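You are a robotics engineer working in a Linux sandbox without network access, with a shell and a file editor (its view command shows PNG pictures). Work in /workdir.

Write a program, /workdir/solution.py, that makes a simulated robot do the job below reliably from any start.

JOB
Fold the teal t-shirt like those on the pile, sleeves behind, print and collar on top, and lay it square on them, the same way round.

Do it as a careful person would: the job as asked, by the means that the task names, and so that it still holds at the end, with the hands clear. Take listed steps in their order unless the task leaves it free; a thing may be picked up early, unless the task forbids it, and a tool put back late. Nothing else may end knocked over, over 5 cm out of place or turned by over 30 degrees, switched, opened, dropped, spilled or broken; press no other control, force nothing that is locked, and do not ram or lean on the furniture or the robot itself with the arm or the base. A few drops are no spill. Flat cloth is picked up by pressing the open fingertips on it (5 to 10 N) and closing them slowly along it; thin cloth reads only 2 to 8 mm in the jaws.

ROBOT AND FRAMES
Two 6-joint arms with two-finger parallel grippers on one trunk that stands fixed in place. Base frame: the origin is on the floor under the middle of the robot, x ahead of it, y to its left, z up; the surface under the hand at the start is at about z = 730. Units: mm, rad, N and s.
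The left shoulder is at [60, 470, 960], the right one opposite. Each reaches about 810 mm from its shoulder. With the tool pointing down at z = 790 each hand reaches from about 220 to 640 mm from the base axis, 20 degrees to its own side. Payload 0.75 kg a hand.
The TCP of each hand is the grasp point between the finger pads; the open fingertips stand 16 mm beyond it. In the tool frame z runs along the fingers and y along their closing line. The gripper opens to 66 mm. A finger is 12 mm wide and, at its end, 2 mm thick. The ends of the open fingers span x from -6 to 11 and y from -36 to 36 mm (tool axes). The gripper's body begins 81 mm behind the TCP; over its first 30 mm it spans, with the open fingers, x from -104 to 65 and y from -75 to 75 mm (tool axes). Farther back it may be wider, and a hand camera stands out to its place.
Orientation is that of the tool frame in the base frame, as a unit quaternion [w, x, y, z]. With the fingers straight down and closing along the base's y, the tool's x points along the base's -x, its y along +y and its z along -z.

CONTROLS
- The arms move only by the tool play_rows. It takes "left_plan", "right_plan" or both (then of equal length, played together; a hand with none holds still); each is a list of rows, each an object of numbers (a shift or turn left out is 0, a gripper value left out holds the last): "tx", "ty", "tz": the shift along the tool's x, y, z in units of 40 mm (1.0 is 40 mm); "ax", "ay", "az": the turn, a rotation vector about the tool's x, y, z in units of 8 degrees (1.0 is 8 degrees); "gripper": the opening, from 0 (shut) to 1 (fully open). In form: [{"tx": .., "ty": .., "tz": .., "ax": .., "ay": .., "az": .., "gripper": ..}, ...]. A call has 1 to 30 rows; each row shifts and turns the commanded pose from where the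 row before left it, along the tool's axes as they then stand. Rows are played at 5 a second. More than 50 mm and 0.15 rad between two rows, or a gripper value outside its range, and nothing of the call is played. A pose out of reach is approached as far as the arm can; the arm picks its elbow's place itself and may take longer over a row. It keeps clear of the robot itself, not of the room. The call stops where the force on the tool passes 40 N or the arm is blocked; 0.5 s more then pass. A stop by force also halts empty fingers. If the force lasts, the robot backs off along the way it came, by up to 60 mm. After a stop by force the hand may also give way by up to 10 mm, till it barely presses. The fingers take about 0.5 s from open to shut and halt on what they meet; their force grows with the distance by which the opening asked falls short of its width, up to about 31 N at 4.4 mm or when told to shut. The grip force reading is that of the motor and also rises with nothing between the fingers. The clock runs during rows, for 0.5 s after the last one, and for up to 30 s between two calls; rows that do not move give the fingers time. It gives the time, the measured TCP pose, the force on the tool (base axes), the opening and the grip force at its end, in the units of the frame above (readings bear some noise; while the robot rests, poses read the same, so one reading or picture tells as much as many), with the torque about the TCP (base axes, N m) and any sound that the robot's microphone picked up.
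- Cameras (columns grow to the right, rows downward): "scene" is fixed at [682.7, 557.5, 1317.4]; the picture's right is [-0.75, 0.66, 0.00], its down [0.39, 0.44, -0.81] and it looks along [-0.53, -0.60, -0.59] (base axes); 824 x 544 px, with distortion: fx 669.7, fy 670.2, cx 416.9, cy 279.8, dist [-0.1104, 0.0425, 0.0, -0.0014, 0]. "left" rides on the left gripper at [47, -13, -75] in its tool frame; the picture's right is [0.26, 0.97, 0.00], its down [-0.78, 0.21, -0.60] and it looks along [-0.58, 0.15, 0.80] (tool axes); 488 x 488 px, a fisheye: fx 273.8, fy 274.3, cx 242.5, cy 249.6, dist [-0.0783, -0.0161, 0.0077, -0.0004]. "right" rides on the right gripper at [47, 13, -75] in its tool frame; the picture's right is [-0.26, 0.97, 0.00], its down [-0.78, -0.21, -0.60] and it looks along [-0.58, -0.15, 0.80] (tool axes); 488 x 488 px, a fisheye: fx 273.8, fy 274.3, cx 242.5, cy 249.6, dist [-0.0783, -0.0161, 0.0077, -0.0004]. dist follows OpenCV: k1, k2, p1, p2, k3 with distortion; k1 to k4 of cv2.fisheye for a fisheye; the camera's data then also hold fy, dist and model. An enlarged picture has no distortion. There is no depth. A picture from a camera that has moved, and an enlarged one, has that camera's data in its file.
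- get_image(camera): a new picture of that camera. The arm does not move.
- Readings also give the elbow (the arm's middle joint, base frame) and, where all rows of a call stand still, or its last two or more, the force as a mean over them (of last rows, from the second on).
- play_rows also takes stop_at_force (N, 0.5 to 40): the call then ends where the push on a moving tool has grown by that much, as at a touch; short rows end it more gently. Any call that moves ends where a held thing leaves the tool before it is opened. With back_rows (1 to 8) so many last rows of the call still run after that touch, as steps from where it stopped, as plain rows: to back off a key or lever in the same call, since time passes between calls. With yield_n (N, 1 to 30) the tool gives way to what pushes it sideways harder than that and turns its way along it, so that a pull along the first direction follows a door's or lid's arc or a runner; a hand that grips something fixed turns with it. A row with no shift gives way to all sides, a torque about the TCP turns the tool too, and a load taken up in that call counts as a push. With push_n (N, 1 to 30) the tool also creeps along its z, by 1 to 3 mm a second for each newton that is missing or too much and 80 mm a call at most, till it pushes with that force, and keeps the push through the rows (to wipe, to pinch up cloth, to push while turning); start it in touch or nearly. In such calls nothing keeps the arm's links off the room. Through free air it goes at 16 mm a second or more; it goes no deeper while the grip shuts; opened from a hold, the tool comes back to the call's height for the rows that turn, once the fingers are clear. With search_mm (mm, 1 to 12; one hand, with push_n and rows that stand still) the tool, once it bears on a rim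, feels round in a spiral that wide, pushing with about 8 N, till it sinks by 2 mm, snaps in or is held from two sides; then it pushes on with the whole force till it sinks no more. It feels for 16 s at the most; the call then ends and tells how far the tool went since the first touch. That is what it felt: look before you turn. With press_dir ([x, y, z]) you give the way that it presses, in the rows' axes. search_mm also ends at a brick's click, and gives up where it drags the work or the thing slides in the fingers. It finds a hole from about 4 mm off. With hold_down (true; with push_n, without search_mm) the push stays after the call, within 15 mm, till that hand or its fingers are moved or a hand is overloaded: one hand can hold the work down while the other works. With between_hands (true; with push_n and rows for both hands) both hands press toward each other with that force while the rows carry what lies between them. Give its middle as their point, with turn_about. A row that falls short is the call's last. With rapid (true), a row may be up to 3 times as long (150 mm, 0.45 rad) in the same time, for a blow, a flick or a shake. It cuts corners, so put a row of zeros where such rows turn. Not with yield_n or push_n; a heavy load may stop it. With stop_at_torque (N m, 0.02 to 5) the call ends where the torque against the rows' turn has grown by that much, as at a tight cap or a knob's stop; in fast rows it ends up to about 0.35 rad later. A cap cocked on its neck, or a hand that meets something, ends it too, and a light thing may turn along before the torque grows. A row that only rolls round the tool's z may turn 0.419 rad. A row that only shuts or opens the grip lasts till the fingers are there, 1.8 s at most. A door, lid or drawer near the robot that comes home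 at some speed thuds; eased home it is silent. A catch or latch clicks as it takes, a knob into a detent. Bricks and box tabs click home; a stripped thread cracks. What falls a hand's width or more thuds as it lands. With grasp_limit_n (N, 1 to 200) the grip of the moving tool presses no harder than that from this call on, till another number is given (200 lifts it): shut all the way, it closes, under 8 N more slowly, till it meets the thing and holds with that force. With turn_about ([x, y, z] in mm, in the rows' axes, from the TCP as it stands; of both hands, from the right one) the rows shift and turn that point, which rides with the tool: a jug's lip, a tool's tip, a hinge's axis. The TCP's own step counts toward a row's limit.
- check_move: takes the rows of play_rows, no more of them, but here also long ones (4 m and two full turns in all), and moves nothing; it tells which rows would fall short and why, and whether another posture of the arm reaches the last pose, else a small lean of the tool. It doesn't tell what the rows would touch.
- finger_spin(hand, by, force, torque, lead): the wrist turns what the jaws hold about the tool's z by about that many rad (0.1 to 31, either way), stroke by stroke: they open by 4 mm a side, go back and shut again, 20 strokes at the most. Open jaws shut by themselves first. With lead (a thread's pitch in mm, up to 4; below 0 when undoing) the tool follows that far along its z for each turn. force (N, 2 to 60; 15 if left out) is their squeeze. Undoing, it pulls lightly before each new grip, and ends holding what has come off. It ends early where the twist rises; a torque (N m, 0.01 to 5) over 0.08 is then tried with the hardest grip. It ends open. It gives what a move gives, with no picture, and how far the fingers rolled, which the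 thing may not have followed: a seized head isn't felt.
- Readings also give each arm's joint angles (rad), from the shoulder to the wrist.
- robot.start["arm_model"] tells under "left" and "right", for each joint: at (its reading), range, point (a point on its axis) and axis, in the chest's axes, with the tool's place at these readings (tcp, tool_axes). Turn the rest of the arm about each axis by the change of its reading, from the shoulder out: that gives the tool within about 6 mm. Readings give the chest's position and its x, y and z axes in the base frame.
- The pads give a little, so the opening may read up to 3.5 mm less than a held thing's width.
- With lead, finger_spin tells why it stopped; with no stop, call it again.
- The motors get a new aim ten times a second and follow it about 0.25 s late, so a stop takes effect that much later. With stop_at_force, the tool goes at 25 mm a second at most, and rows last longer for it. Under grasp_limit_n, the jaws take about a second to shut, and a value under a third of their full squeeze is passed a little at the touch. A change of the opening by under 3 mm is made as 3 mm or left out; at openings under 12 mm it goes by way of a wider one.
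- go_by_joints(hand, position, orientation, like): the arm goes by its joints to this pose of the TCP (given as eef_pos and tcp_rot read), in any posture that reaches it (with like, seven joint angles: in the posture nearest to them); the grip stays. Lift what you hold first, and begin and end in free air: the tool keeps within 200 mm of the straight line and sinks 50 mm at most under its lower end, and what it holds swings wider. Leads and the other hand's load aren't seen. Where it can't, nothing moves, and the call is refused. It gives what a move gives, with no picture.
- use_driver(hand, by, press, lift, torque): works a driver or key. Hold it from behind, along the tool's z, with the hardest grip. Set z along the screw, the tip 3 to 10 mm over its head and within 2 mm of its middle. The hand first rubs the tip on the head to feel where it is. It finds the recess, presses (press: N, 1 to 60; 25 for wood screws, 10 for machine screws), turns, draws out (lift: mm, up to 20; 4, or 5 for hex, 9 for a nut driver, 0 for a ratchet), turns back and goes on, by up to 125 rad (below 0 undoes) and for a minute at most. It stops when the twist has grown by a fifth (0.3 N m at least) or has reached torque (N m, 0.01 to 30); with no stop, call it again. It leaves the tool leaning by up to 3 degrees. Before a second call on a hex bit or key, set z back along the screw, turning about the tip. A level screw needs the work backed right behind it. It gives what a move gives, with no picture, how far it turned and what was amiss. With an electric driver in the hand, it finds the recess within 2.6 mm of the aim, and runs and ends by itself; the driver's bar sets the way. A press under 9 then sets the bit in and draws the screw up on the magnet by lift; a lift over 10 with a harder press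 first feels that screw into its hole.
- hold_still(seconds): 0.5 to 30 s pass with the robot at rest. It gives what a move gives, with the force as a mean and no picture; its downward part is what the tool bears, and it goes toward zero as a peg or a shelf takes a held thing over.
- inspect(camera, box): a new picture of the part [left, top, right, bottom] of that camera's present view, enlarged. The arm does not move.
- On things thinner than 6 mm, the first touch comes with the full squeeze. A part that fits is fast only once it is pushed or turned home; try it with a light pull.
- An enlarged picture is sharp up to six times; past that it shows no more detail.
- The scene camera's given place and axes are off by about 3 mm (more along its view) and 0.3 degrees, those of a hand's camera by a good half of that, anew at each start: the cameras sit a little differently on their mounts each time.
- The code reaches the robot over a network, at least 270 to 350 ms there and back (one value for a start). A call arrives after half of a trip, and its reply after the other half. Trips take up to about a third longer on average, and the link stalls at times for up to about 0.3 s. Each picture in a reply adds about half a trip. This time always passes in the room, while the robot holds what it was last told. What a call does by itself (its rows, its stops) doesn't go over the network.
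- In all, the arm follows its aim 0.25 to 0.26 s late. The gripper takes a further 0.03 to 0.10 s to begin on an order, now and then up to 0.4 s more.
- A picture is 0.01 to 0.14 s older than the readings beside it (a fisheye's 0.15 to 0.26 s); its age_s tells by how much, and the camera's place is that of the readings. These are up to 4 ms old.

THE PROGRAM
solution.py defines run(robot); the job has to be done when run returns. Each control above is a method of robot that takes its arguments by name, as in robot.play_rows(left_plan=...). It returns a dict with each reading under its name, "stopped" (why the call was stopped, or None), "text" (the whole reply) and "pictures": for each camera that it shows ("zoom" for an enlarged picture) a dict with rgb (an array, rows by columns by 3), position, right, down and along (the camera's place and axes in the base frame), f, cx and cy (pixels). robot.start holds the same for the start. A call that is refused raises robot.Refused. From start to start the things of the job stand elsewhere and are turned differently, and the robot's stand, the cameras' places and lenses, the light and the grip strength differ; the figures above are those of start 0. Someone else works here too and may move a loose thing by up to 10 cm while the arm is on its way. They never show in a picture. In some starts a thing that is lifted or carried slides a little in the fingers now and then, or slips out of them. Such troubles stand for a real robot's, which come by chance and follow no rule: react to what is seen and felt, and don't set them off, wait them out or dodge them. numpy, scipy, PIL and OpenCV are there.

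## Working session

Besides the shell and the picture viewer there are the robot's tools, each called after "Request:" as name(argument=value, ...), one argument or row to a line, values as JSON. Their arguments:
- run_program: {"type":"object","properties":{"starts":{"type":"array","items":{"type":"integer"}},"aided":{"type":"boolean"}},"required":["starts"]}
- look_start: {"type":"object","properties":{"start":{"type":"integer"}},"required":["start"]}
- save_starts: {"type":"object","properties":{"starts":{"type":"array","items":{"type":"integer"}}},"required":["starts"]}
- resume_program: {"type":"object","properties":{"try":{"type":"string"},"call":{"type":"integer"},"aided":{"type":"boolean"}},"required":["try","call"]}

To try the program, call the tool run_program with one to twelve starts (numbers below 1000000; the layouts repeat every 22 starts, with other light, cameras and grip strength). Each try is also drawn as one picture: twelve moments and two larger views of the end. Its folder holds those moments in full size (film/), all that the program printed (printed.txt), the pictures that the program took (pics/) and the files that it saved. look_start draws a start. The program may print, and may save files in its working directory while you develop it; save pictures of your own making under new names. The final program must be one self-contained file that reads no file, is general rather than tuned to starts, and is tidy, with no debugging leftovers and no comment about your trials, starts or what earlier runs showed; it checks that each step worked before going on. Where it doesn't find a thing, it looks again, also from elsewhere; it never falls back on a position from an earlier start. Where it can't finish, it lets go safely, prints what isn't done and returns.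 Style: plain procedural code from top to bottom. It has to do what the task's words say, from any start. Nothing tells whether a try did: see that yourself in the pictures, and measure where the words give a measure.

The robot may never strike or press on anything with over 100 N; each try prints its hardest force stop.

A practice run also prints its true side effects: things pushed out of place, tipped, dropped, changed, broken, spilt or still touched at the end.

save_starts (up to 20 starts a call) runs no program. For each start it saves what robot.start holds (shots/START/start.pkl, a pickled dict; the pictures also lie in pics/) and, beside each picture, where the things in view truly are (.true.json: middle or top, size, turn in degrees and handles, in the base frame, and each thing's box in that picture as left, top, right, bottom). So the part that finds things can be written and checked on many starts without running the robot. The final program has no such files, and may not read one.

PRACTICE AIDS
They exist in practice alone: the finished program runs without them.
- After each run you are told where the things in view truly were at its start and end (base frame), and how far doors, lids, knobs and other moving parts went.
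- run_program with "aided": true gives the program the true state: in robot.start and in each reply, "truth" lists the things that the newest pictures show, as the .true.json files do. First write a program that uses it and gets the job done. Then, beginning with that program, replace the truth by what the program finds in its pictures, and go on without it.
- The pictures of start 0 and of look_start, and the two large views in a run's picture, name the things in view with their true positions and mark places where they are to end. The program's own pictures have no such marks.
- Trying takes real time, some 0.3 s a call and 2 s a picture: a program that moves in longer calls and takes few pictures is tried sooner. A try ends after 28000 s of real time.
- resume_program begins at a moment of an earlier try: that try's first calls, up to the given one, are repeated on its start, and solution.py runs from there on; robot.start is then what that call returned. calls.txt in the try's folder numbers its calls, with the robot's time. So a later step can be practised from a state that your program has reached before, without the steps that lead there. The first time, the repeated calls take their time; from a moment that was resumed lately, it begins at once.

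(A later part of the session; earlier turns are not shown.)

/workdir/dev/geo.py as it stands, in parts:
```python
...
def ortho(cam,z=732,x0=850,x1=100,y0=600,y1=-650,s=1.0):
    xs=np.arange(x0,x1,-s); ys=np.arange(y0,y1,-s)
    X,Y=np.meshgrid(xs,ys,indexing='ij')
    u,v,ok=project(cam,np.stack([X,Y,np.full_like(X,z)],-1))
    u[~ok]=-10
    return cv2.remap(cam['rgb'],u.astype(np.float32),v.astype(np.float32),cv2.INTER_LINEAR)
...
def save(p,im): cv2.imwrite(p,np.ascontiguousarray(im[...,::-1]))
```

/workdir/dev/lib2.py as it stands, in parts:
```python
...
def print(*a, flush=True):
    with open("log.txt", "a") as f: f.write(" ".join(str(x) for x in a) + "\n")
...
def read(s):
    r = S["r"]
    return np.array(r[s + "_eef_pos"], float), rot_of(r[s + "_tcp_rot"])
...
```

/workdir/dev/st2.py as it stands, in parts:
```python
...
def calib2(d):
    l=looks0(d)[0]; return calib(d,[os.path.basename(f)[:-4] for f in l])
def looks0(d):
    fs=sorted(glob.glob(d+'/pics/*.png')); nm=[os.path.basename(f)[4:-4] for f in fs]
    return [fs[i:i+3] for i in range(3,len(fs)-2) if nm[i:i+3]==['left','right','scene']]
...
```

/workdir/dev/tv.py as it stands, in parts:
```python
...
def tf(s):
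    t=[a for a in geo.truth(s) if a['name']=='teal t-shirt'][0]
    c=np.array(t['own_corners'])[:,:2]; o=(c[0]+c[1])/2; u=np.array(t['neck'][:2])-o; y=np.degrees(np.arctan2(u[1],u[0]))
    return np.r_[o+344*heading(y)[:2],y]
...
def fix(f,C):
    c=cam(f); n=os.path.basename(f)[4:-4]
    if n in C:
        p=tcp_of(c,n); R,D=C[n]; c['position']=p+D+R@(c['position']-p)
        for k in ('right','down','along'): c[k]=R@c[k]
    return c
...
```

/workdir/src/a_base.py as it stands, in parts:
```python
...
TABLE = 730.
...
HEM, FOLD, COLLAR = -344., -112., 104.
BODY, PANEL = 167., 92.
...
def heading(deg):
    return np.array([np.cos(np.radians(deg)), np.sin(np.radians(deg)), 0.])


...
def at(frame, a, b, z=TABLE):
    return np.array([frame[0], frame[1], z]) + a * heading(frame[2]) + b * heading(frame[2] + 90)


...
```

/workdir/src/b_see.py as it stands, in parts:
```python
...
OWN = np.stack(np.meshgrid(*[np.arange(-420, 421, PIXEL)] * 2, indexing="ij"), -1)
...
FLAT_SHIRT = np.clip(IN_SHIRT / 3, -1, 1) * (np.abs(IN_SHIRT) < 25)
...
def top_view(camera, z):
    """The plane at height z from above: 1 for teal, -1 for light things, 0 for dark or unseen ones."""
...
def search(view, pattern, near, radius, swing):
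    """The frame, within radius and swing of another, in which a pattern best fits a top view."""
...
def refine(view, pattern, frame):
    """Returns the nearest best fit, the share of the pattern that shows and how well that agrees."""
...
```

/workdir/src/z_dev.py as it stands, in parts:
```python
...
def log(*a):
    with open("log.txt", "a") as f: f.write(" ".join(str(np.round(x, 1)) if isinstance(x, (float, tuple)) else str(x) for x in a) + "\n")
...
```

```bash
cd /workdir; cat runs/016_start33/log.txt; echo; cat runs/016_start40/log.txt; ls runs/016_start40 runs/016_start40/pics | head -100
```

```text
flat [607.9 122.3  -8.3] {'left': array([ 3.7, 11.2,  7.2, -0.1,  2.9,  0.1]), 'right': array([ 3. , -3.5,  2.8,  0. ,  1.1,  0.7])} {'left': 0.58, 'right': 0.57, 'scene': 0.47}
T flat top 739.0 corners [[296, 334], [248, 4], [577, -131], [652, 368]] own [[248, 4, 732], [296, 334, 732], [652, 368, 733], [577, -131, 732]] neck [702.0, 105.0, 732.0] open 1.0
shut t=22/79  | l [312 309 733] e[ 6 -3  6] F[ 2 -1 11] w4.5 g13 | r [270  31 731] e[ 4  5 14] F[-2 -5 12] w3.2 g19
hung t=28/148  | l [ 234  231 1182] e[-3  0  0] F[ -7   9 -13] w3.6 g21 | r [ 184  -50 1186] e[ 1  4 -8] F[ 6 22 21] w3.2 g19
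laid t=37/220  | l [677 151 746] e[-1 -2  2] F[ 8 -4  3] w3.2 g21 | r [ 627 -123  751] e[-2  5  7] F[5 5 4] w3.2 g19
  print left [372.9  61.3 168.8] 0.8 0.8
  print right [377.1  66.5 168.2] 0.8 0.9
  print scene [379.1  68.3 168.4] 0.8 0.9
front [375.5  64.6 169. ]
T flipped top 767.0 corners [[390, 253], [327, -164], [637, -151], [687, 169]] own [[619, -147, 738], [667, 171, 739], [367, 228, 756], [327, -164, 735]] neck [282.0, 84.0, 732.0] open 0.9
offsets {'left': 137.0, 'right': 137.0}
shut t=63/297  | l [515 177 733] e[ 4 -3  9] F[ 7 -5  8] w3.6 g9 | r [460 -88 731] e[ 1  6 11] F[-7 -4  9] w4.0 g7
hung t=71/328  | l [254 312 977] e[ 0  2 -4] F[ 2 -1 -7] w3.4 g7 | r [254  32 977] e[  1   0 -21] F[ 0 -2 -8] w3.9 g7
halved t=78/361  | l [496 311 742] e[-1 -1  3] F[-13   4   5] w3.5 g8 | r [495  34 743] e[-1  4  8] F[5 8 5] w3.9 g6
  print left [403.6 175.8 180.4] 0.8 0.9
  print right [404.9 169.3 180.2] 0.8 0.9
  print scene [407.4 171.5 180.5] 0.8 0.8
front [404.1 172.4 179.5]
T half top 757.0 corners [[503, 328], [367, 373], [329, 6], [504, 9]] own [[345, 14, 732], [342, 316, 731], [365, 333, 751], [368, -6, 751]] neck [310.0, 171.0, 742.0] open 0.5
fold -106.0 cloth to y -34.0
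  print right [ 499.5 -343.8    1.6] 0.8 0.9
  print scene [347.1 -67.8 -61.2] 0.6 0.3
pile [ 499.6 -343.8    1.6] [array([ 501., -345.,    2.]), array([ 512., -352.,   -1.])]
push [180.  -24.  -10.8] [ 437.5 -174.8   -9.2] 2
pushed t=107/404  | l [330 330 997] e[ 0  0 -3] F[ 5 -2 -1] w66.0 g0 | r [ 449 -294  739] e[ 2 -3  5] F[-12 -13   9] w65.9 g0
  print right [ 449.7 -173.1   -7.8] 0.9 1.0
  print scene [471.7 -65.7 -16.7] 1.0 0.3
pile [ 449.6 -173.1   -7.8] [array([ 452., -176.,   -8.]), array([ 463., -203.,   -8.])]
shut t=129/448  | l [503  76 735] e[ 6 -3  9] F[ 16 -15   9] w6.2 g14 | r [344  88 738] e[ 6  6 16] F[ 4 13  9] w6.0 g15
hung t=134/475  | l [ 506   98 1076] e[  4  -2 -19] F[ 14 -12   7] w5.9 g14 | r [ 341  104 1068] e[  3   4 -27] F[ 2 -1 -9] w5.9 g15
T hung top 1089.0 corners [[297, 120], [304, 97], [506, 50], [509, 132]] own [[322, 102, 991], [318, 95, 835], [401, 144, 751], [413, 70, 941]] neck [313.0, 113.0, 993.0] open 0.1
turned t=144/519  | l [ 365  -74 1137] e[  8   0 -11] F[ -6  16 -12] w5.1 g13 | r [ 525  -96 1130] e[  0   2 -16] F[ 2  2 -2] w5.5 g14
T turned top 1157.0 corners [[373, -51], [372, -113], [572, -139], [568, -85]] own [[569, -87, 1080], [570, -108, 915], [484, -128, 826], [474, -68, 1004]] neck [556.0, -124.0, 1079.0] open 0.1
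back t=151/543  | l [ 344 -250  955] e[ 5  1 -2] F[ 4 -6  4] w4.5 g21 | r [ 500 -272  943] e[ -1   1 -14] F[20 10  3] w5.3 g14
T back top 963.0 corners [[393, -186], [346, -276], [550, -302], [548, -192]] own [[538, -260, 879], [549, -200, 778], [500, -174, 777], [445, -243, 812]] neck [537.0, -287.0, 883.0] open 0.2
laid t=158/583  | l [365 -71 783] e[  3   2 -12] F[  8 -13  -6] w4.5 g20 | r [526 -94 783] e[-1  0 -3] F[14 13  2] w5.5 g14
T laid top 850.0 corners [[353, -73], [363, -221], [566, -232], [564, -87]] own [[560, -147, 783], [550, -188, 795], [501, -160, 789], [467, -187, 818]] neck [562.0, -157.0, 799.0] open 0.3
  print right [ 460.6 -158.3   -4. ] 0.9 1.0
  print scene [ 465.  -154.7   -4.3] 0.4 0.9
pile [ 460.6 -158.3   -4. ] [array([ 452., -170.,  -12.]), array([ 463., -202.,   -9.])]
packet [ 8.8 16.2] 3.8
T packet top 817.0 corners [[367, -62], [361, -241], [538, -266], [572, -82]] own [[559, -156, 773], [549, -197, 773], [500, -168, 774], [465, -204, 792]] neck [561.0, -168.0, 785.0] open 0.3
return [ 449.6 -173.1   -7.8] [ 499.6 -343.8    1.6] 59.1 -167.7
stroke right [-177.8   19.4    9.4] 18
pushed t=194/660  | l [331 330 997] e[ 1  0 -3] F[ 4 -2  0] w65.7 g0 | r [ 452 -248  733] e[-3  3 -6] F[12 11 -2] w66.0 g0
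  print right [ 471.6 -334.3    5.8] 0.9 1.0
  print scene [ 589.4 -223.9  -48.2] 0.8 0.2
pile [ 471.6 -334.3    5.9] [array([ 462., -337.,   -2.]), array([ 470., -343.,   -2.])]
return [ 463.3 -350.7    2.1] [ 499.6 -343.8    1.6] 36.4 5.8
T end top 817.0 corners [[567, -239], [353, -263], [386, -431], [588, -399]] own [[566, -313, 773], [563, -354, 773], [511, -335, 774], [482, -376, 792]] neck [571.0, -325.0, 785.0] open 0.3
endpile [array([ 462., -337.,   -2.]), array([ 470., -343.,   -2.])]
end t=204/674  | l [331 330 998] e[ 1  0 -2] F[ 3 -2  0] w65.7 g0 | r [ 478 -333  989] e[-1  0 -5] F[10  5  3] w66.0 g0

flat [593.7 161.9   1.3] {'left': array([ 6.7,  1.8,  7.2,  4.8, -1.7,  0. ]), 'right': array([ 6.5, -5.8,  0.5,  0.9,  3.3, -0.7])} {'left': 0.66, 'right': 0.63, 'scene': 0.54}
T flat top 738.0 corners [[589, 413], [245, 319], [254, -14], [603, -91]] own [[254, -14, 732], [245, 319, 732], [589, 413, 733], [603, -91, 733]] neck [684.0, 163.0, 732.0] open 1.0
level left [268.5 297.4 730. ] 0 -4
shut t=18/60  | l [271 296 733] e[ 7 -3  6] F[-4  5 16] w2.2 g24 | r [276  14 733] e[ 4  7 13] F[-1 -3  8] w3.4 g33
hung t=24/100  | l [ 235  232 1181] e[-2  3  0] F[ -5   9 -12] w2.2 g23 | r [ 184  -49 1182] e[ 0  4 -9] F[ 4 14  8] w3.4 g33
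laid t=33/157  | l [679 152 749] e[ 2 -2  5] F[ 3 -3  4] w2.2 g23 | r [ 626 -123  748] e[-2  5  4] F[8 5 3] w3.4 g33
  print left [349.3  41.1 176. ] 0.8 0.8
  print right [352.2  40.3 175.6] 0.8 0.9
  print scene [349.1  44.9 175.4] 0.8 0.9
front [350.6  41.1 176.7]
T flipped top 761.0 corners [[367, 292], [269, -72], [631, -145], [667, 157]] own [[610, -145, 736], [653, 149, 748], [358, 285, 732], [354, -131, 732]] neck [256.0, 48.0, 732.0] open 0.9
offsets {'left': 138.0, 'right': 139.0}
shut t=58/230  | l [473 170 735] e[ 6 -4 11] F[ 3 -3 12] w7.8 g5 | r [ 457 -103  733] e[ 2  6 12] F[-10  -8  10] w3.6 g13
hung t=64/260  | l [253 313 976] e[ 1  1 -5] F[ 3 -2 -8] w2.5 g25 | r [254  32 980] e[ -1   0 -16] F[ 9 22  4] w3.4 g13
halved t=71/292  | l [496 312 743] e[ 1 -2  4] F[-9  1  5] w2.5 g24 | r [495  31 740] e[-1  4  5] F[ 8 11  4] w3.4 g13
  print left [407.4 168.6 179.3] 0.8 0.8
  print right [403.  166.4 179. ] 0.8 0.9
  print scene [396.4 172.5 179.3] 0.8 0.9
front [403.3 168.4 177.5]
T half top 762.0 corners [[494, 326], [304, 313], [369, -36], [502, 7]] own [[358, 9, 732], [314, 310, 731], [404, 352, 731], [365, -11, 757]] neck [306.0, 170.0, 749.0] open 0.5
fold -114.0 cloth to y -32.0
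  print right [ 418.  -384.    12.9] 0.8 0.9
  print scene [ 411.8 -368.7   11.3] 0.8 0.8
pile [ 417.  -381.5   12.6] [array([ 417., -379.,   12.]), array([ 430., -378.,    9.])]
push [210.    0.  -18.9] [ 405.3 -171.8   -6.3] -5
pushed t=99/330  | l [332 331 997] e[ 2  1 -3] F[ 5 -2  1] w66.1 g0 | r [ 375 -285  739] e[ 1 -2  6] F[-11 -13  13] w65.8 g0
  print right [ 416.8 -173.9  -11.1] 0.8 0.9
  print scene [ 411.  -166.   -12.3] 0.8 0.8
pile [ 415.8 -172.5  -11.4] [array([ 416., -175.,  -12.]), array([ 423., -201.,  -13.])]
shut t=128/411  | l [500  71 737] e[ 7  0 11] F[-8  7 10] w5.9 g6 | r [344  93 743] e[ 8 11 31] F[-1 -4 16] w7.6 g6
hung t=134/441  | l [ 502   90 1075] e[  4  -3 -20] F[ 22 -19  12] w3.1 g33 | r [ 339  100 1074] e[  3   2 -21] F[ 8 27  7] w7.3 g5
T hung top 1085.0 corners [[286, 110], [292, 89], [485, 34], [496, 120]] own [[331, 90, 985], [291, 97, 839], [393, 137, 745], [397, 48, 952]] neck [302.0, 107.0, 989.0] open 0.1
turned t=144/487  | l [ 343  -67 1141] e[ 13   1 -17] F[  1   8 -10] w3.1 g33 | r [ 497 -100 1136] e[-5  2 -1] F[3 6 7] w4.8 g33
T turned top 1160.0 corners [[337, -58], [313, -79], [558, -137], [565, -114]] own [[526, -90, 1068], [563, -124, 926], [476, -136, 821], [444, -65, 1013]] neck [534.0, -127.0, 1077.0] open 0.1
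back t=150/515  | l [ 317 -237  952] e[12  6 -5] F[-3 17  1] w3.1 g34 | r [ 460 -272  947] e[ -4   4 -10] F[14  9  2] w4.5 g33
T back top 970.0 corners [[295, -233], [302, -283], [522, -288], [520, -201]] own [[484, -260, 872], [520, -201, 773], [476, -172, 775], [402, -237, 822]] neck [500.0, -289.0, 885.0] open 0.2
laid t=157/555  | l [349 -62 784] e[18  7 -9] F[ 15 -10  -6] w3.1 g33 | r [493 -93 787] e[-14  10   0] F[-27 -17   3] w4.8 g33
T laid top 816.0 corners [[303, -75], [317, -223], [539, -235], [533, -90]] own [[508, -158, 773], [521, -197, 773], [478, -168, 773], [424, -190, 790]] neck [526.0, -167.0, 779.0] open 0.3
  print right [ 433.6 -163.2   -6. ] 0.9 0.9
  print scene [ 453.  -155.4    2.8] 0.8 0.5
pile [ 435.3 -162.6   -5.2] [array([ 418., -171.,  -13.]), array([ 423., -200.,  -13.])]
packet [17.2 13.6] 6.2
T packet top 814.0 corners [[330, -64], [316, -222], [539, -240], [540, -91]] own [[511, -160, 773], [521, -197, 773], [478, -168, 773], [424, -194, 788]] neck [529.0, -174.0, 780.0] open 0.3
return [ 415.8 -172.5  -11.4] [ 417.  -381.5   12.6] -1.1 -209.0
stroke left [-209.    -0.3   24. ] 5
STOP t=182/589 stopped in row 7 (left hand): the force on th | l [426 -57 746] e[0 0 0] F[ 16 -18  -2] w65.8 g0 | r [ 328 -329  996] e[-1  1 -4] F[4 1 3] w65.8 g0
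pushed t=186/605  | l [ 409 -112  750] e[24  5 27] F[ 13 -10   4] w66.1 g0 | r [ 328 -329  996] e[-1  1 -4] F[3 2 2] w65.8 g0
  print right [ 422.8 -210.9   -2.9] 0.9 0.9
  print scene [ 441.7 -202.1    4. ] 0.8 0.6
pile [ 424.5 -210.2   -2.3] [array([ 407., -216.,  -10.]), array([ 418., -231.,  -11.])]
return [ 405.4 -221.1   -8.4] [ 417.  -381.5   12.6] 5.7 -160.7
stroke right [-160.8    2.    20.9] 18
pushed t=215/669  | l [ 329  332 1000] e[-1  2  0] F[ 5 -2  0] w66.1 g0 | r [ 366 -292  735] e[-3 19 -1] F[ 2 20 12] w65.8 g0
  print right [ 433.2 -392.1   19.1] 0.9 0.9
  print scene [ 450.7 -372.3   21.5] 0.8 0.5
pile [ 434.5 -390.6   19.3] [array([ 419., -382.,   10.]), array([ 434., -378.,   10.])]
return [ 420.8 -407.7   13.2] [ 417.  -381.5   12.6] 2.1 26.4
T end top 814.0 corners [[494, -268], [297, -337], [352, -485], [562, -409]] own [[504, -348, 773], [529, -378, 773], [477, -369, 773], [439, -415, 788]] neck [525.0, -352.0, 780.0] open 0.3
endpile [array([ 419., -382.,   10.]), array([ 434., -378.,   10.])]
end t=225/684  | l [ 329  332 1001] e[-1  2  1] F[ 3 -2  0] w66.1 g0 | r [ 397 -368  990] e[ 0  3 -4] F[4 3 5] w65.8 g0
runs/016_start40:
calls.txt
film
film.png
log.txt
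pics
printed.txt
solution.py

runs/016_start40/pics:
000_left.json
000_left.png
000_right.json
000_right.png
000_scene.json
000_scene.png
004_left.json
004_left.png
005_right.json
005_right.png
006_scene.json
006_scene.png
007_scene.json
007_scene.png
028_left.json
028_left.png
029_right.json
029_right.png
030_scene.json
030_scene.png
031_scene.json
031_scene.png
052_left.json
052_left.png
053_right.json
053_right.png
054_scene.json
054_scene.png
055_scene.json
055_scene.png
060_right.json
060_right.png
061_scene.json
061_scene.png
071_right.json
071_right.png
072_scene.json
072_scene.png
088_scene.json
088_scene.png
093_scene.json
093_scene.png
095_scene.json
095_scene.png
098_scene.json
098_scene.png
106_right.json
106_right.png
107_scene.json
107_scene.png
108_scene.json
108_scene.png
109_zoom.json
109_zoom.png
122_right.json
122_right.png
123_scene.json
123_scene.png
134_right.json
134_right.png
135_scene.json
135_scene.png
136_right.json
136_right.png
137_scene.json
137_scene.png
```

```bash
cd /workdir/dev; H=300 python3 st2.py ../runs/016_start{26,33,40}; cat ../runs/016_start22/log.txt | head -30; cat ../runs/016_start40/printed.txt; ls ../shots/0 ../shots/0/pics; cat ../shots/0/pics/*scene.true.json | head -c 5000
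```

```text
flat [554.6 115.1 -10.7] {'left': array([ 2.7, -1.6,  0.5,  0.8, -3.1, -1.2]), 'right': array([ 8.3, -5.2,  6.2, -3.6, -0.6,  4.2])} {'left': 0.63, 'right': 0.61, 'scene': 0.5}
T flat top 739.0 corners [[244, 341], [184, 13], [510, -133], [600, 364]] own [[184, 13, 732], [244, 341, 732], [600, 364, 733], [510, -133, 733]] neck [642.0, 100.0, 732.0] open 1.0
shut t=22/94  | l [348 290 732] e[ 7 -5  9] F[-1  0 17] w6.9 g6 | r [295  33 734] e[ 4  7 18] F[-2 -4 12] w7.2 g4
flat [543.1 109.9 -10.7] {'left': array([ 1.2,  1.3, -8.6, -1. , -0.6, -0. ]), 'right': array([ 5. , -6.6,  1.6, -0.1,  0.2,  0.4])} {'left': 0.82, 'right': 0.81, 'scene': 0.58}
T dragged top 759.0 corners [[315, 318], [262, -3], [492, -130], [587, 365]] own [[262, -3, 732], [315, 318, 741], [587, 365, 732], [492, -130, 732]] neck [628.0, 101.0, 732.0] open 0.9
level left [253.2 310.  730. ] -5 36
TROUBLE the right hand cannot reach its place on the shirt
T end top 759.0 corners [[315, 318], [262, -3], [492, -130], [587, 365]] own [[262, -3, 732], [315, 318, 741], [587, 365, 732], [492, -130, 732]] neck [628.0, 101.0, 732.0] open 0.9
endpile [array([ 444., -310.,    2.]), array([ 455., -317.,   -1.])]
end t=39/192  | l [429 309 958] e[-1  2  3] F[-9  6 -2] w40.0 g0 | r [428 -34 942] e[ -2   0 -13] F[-7 -9 -9] w39.6 g0
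../shots/0:
pics
start.pkl

../shots/0/pics:
000_left.json
000_left.png
000_left.true.json
000_right.json
000_right.png
000_right.true.json
000_scene.json
000_scene.png
000_scene.true.json
{"time_s": 0.0, "things": [{"name": "teal t-shirt", "centre": [442.0, 136.0, 732.0], "corners": [[244.0, 341.0, 732.0], [184.0, 13.0, 732.0], [510.0, -133.0, 733.0], [600.0, 364.0, 733.0]], "top_z": 739.0, "own_corners": [[184.0, 13.0, 732.0], [244.0, 341.0, 732.0], [600.0, 364.0, 733.0], [510.0, -133.0, 733.0]], "lies_open": 1.0, "neck": [642.0, 100.0, 732.0], "box": [111, 306, 587, 569]}, {"name": "folded teal t-shirt", "centre": [444.0, -310.0, 761.0], "size": [189.0, 229.0, 21.0], "yaw": -88.0, "tilt": 0, "foot_top_z": [751.0, 772.0], "box": [67, 211, 238, 313]}, {"name": "folded teal t-shirt", "centre": [455.0, -317.0, 740.0], "size": [189.0, 229.0, 21.0], "yaw": -91.0, "tilt": 0, "foot_top_z": [728.0, 752.0], "box": [66, 261, 235, 325]}]}
```

View /workdir/pics/m.png

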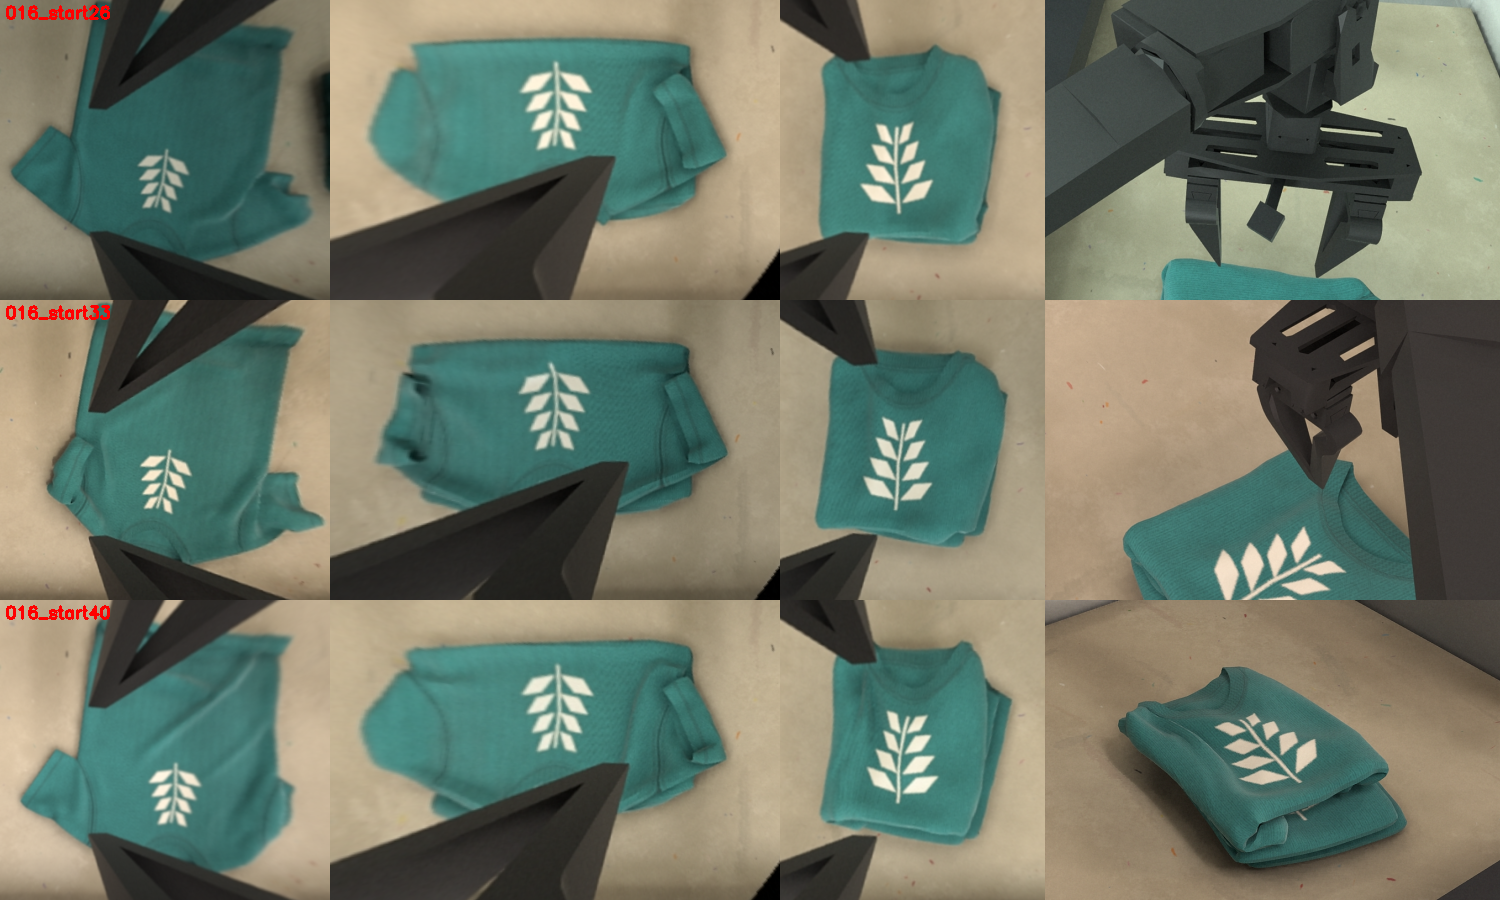

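View /workdir/start0/pics/000_scene.png

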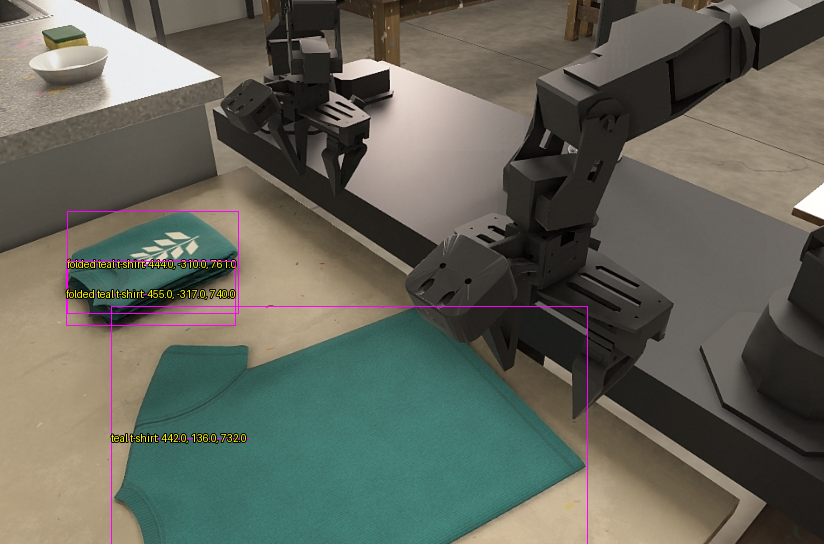

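```bash
cd /workdir/dev; cat tv.py; cat geo.py | head -50; cat > t5.py <<'E'
from st2 import *
exec(open('/workdir/src/a_base.py').read()+open('/workdir/src/b_see.py').read())
HEMP=FLAT_SHIRT*(OWN[...,0]<HEM+75)
rows=[]
for d in sys.argv[1:]:
    C=calib2(d); L=looks0(d); cams=[fix(f,C) for f in L[1]]
    near=tf(int(d.split('start')[1])%22); near=near+np.r_[65*heading(near[2])[:2],0]
    views=[top_view(c,TABLE+3) for c in cams]
    print(d,[l for l in open(d+'/log.txt') if 'dragged' in l][0].split('own')[1][:42])
    for v in views+[sum(views)/2]:
        f,seen,fit=refine(v,HEMP,search(v,HEMP,near,130,25)); print('  ',at(f,HEM,-BODY)[:2].round(),at(f,HEM,BODY)[:2].round(),round(f[2],1),round(seen,2),round(fit,2))
    rows.append(geo.ortho(cams[0],733,520,190,400,-60,1.5))
geo.save('/workdir/pics/m.png',np.hstack(rows))
E
python3 t5.py ../runs/016_start{22,25,29,35,36}
```

```text
import sys,glob,os,time,json,pickle
exec(open('/workdir/src/a_base.py').read()+open('/workdir/src/b_see.py').read())
import geo
np.set_printoptions(precision=1,suppress=True,linewidth=200)
def cam(p):
    c=geo.loadpic(p); c['position']=np.array(c['position']); return c
def tf(s):
    t=[a for a in geo.truth(s) if a['name']=='teal t-shirt'][0]
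    c=np.array(t['own_corners'])[:,:2]; o=(c[0]+c[1])/2; u=np.array(t['neck'][:2])-o; y=np.degrees(np.arctan2(u[1],u[0]))
    return np.r_[o+344*heading(y)[:2],y]
def tp(s):
    for c in ('scene','right','left'):
        t=[a for a in geo.truth(s,c) if a['name'].startswith('folded')]
        if t:
            t=max(t,key=lambda a:a['centre'][2]); return np.r_[t['centre'][:2],t['yaw']+90]
def showview(v): return np.uint8(np.dstack([v[::-1,::-1]*127+128]*3))
MOUNT={'left':([47,-13,-75],[[0.26,0.97,0],[-0.78,0.21,-0.6],[-0.58,0.15,0.8]]),'right':([47,13,-75],[[-0.26,0.97,0],[-0.78,-0.21,-0.6],[-0.58,-0.15,0.8]])}
def tcp_of(c,n):
    R=np.array([c['right'],c['down'],c['along']]).T@np.linalg.inv(np.array(MOUNT[n][1]).T)
    return c['position']-R@MOUNT[n][0]
def calib(d,fs=('000_scene','003_left','004_right')):
    cams={f[4:]:cam(d+'/pics/%s.png'%f) for f in fs}
    F=search(sum(top_view(c,733) for c in cams.values()),FLAT_SHIRT,np.array([550,100,0.]),500,45)
    G,E,Q=fit_cameras(cams,F); C={}
    for n in HANDS:
        c=cams[n]; p=tcp_of(c,n); R=turn(E[n][3:]); C[n]=(R,c['position']+E[n][:3]+R@(p-c['position'])-p)
    return C
def fix(f,C):
    c=cam(f); n=os.path.basename(f)[4:-4]
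    if n in C:
        p=tcp_of(c,n); R,D=C[n]; c['position']=p+D+R@(c['position']-p)
        for k in ('right','down','along'): c[k]=R@c[k]
    return c
def looks(d):
    fs=sorted(glob.glob(d+'/pics/*.png')); nm=[os.path.basename(f)[4:-4] for f in fs]
    return [fs[i:i+3] for i in range(3,len(fs)-2) if nm[i:i+3]==['left','right','scene'] and int(os.path.basename(fs[i+2])[:3])-int(os.path.basename(fs[i])[:3])==2]
import numpy as np, cv2, pickle, json
def project(cam, P):
    P=np.asarray(P,float)
    d=P-np.asarray(cam['position'])
    x=d@np.asarray(cam['right']); y=d@np.asarray(cam['down']); z=d@np.asarray(cam['along'])
    k=cam.get('dist'); fy=cam.get('fy',cam['f'])
    if cam.get('model')=='fisheye':
        r=np.hypot(x,y)+1e-9; t=np.arctan2(r,z)
        td=t*(1+k[0]*t**2+k[1]*t**4+k[2]*t**6+k[3]*t**8)
        u=cam['f']*td*x/r+cam['cx']; v=fy*td*y/r+cam['cy']; ok=t<1.25
    else:
        ok=z>1; z=np.maximum(z,1); a=x/z;b=y/z; r2=a*a+b*b
        if k is not None:
            s=1+k[0]*r2+k[1]*r2*r2+k[4]*r2**3
            a,b=a*s+2*k[2]*a*b+k[3]*(r2+2*a*a), b*s+k[2]*(r2+2*b*b)+2*k[3]*a*b
        u=cam['f']*a+cam['cx']; v=fy*b+cam['cy']; ok&=r2<1.2
    return u,v,ok
def ortho(cam,z=732,x0=850,x1=100,y0=600,y1=-650,s=1.0):
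    xs=np.arange(x0,x1,-s); ys=np.arange(y0,y1,-s)
    X,Y=np.meshgrid(xs,ys,indexing='ij')
    u,v,ok=project(cam,np.stack([X,Y,np.full_like(X,z)],-1))
    u[~ok]=-10
    return cv2.remap(cam['rgb'],u.astype(np.float32),v.astype(np.float32),cv2.INTER_LINEAR)
def grid(im,x0=850,y0=600,s=1.0,step=100):
    im=im.copy()
    for x in range(-1000,1001,step):
        r=int((x0-x)/s)
        if 0<=r<im.shape[0]: cv2.line(im,(0,r),(im.shape[1],r),(255,255,0),1); cv2.putText(im,str(x),(2,r-2),0,0.4,(255,0,0),1)
    for y in range(-1000,1001,step):
        c=int((y0-y)/s)
        if 0<=c<im.shape[1]: cv2.line(im,(c,0),(c,im.shape[0]),(255,255,0),1); cv2.putText(im,str(y),(c+2,12),0,0.4,(255,0,0),1)
    return im
def load(s): return pickle.load(open(f'/workdir/shots/{s}/start.pkl','rb'))
def truth(s,c='scene'): return json.load(open(f'/workdir/shots/{s}/pics/000_{c}.true.json'))['things']
def loadpic(path):
    cam=json.load(open(path[:-4]+'.json')); cam['rgb']=cv2.imread(path)[...,::-1].copy(); return cam
def save(p,im): cv2.imwrite(p,np.ascontiguousarray(im[...,::-1]))
../runs/016_start22  [[262, -3, 732], [315, 318, 741], [587, 3
   [281.  -1.] [381. 317.] -17.4 0.69 0.77
   [261.  -2.] [321. 327.] -10.4 0.55 0.99
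   [260.  -6.] [317. 323.] -9.8 0.94 0.95
   [261.  -3.] [319. 326.] -9.9 0.94 0.98
../runs/016_start25  [[265, -6, 732], [308, 312, 743], [587, 3
   [280.  -5.] [382. 313.] -17.7 0.69 0.77
   [265.  -3.] [316. 327.] -8.8 0.51 0.98
   [269.  11.] [308. 343.] -6.8 0.71 1.0
   [266.  -5.] [311. 326.] -7.7 0.76 0.99
../runs/016_start29  [[270, -22, 737], [277, 307, 734], [541, 
   [286.  -7.] [379. 314.] -16.3 0.68 0.74
   [262. -10.] [320. 318.] -10.1 0.55 0.85
   [268. -22.] [274. 312.] -0.9 0.88 0.97
   [268. -21.] [275. 313.] -1.1 0.87 0.98
../runs/016_start35  [[306, -34, 732], [269, 295, 732], [519, 
   [302. -36.] [267. 296.] 6.0 0.58 0.99
   [411. -17.] [335. 308.] 13.2 0.72 0.64
   [311. -29.] [272. 303.] 6.7 0.65 1.0
   [306. -32.] [272. 300.] 5.8 0.8 0.97
../runs/016_start36  [[326, -4, 733], [264, 320, 737], [513, 4
   [320.  -2.] [257. 326.] 10.9 0.62 0.98
   [323.   1.] [244. 326.] 13.6 0.47 1.0
   [318.   0.] [257. 329.] 10.6 0.97 0.97
   [319.   0.] [256. 328.] 10.9 1.02 0.98
```

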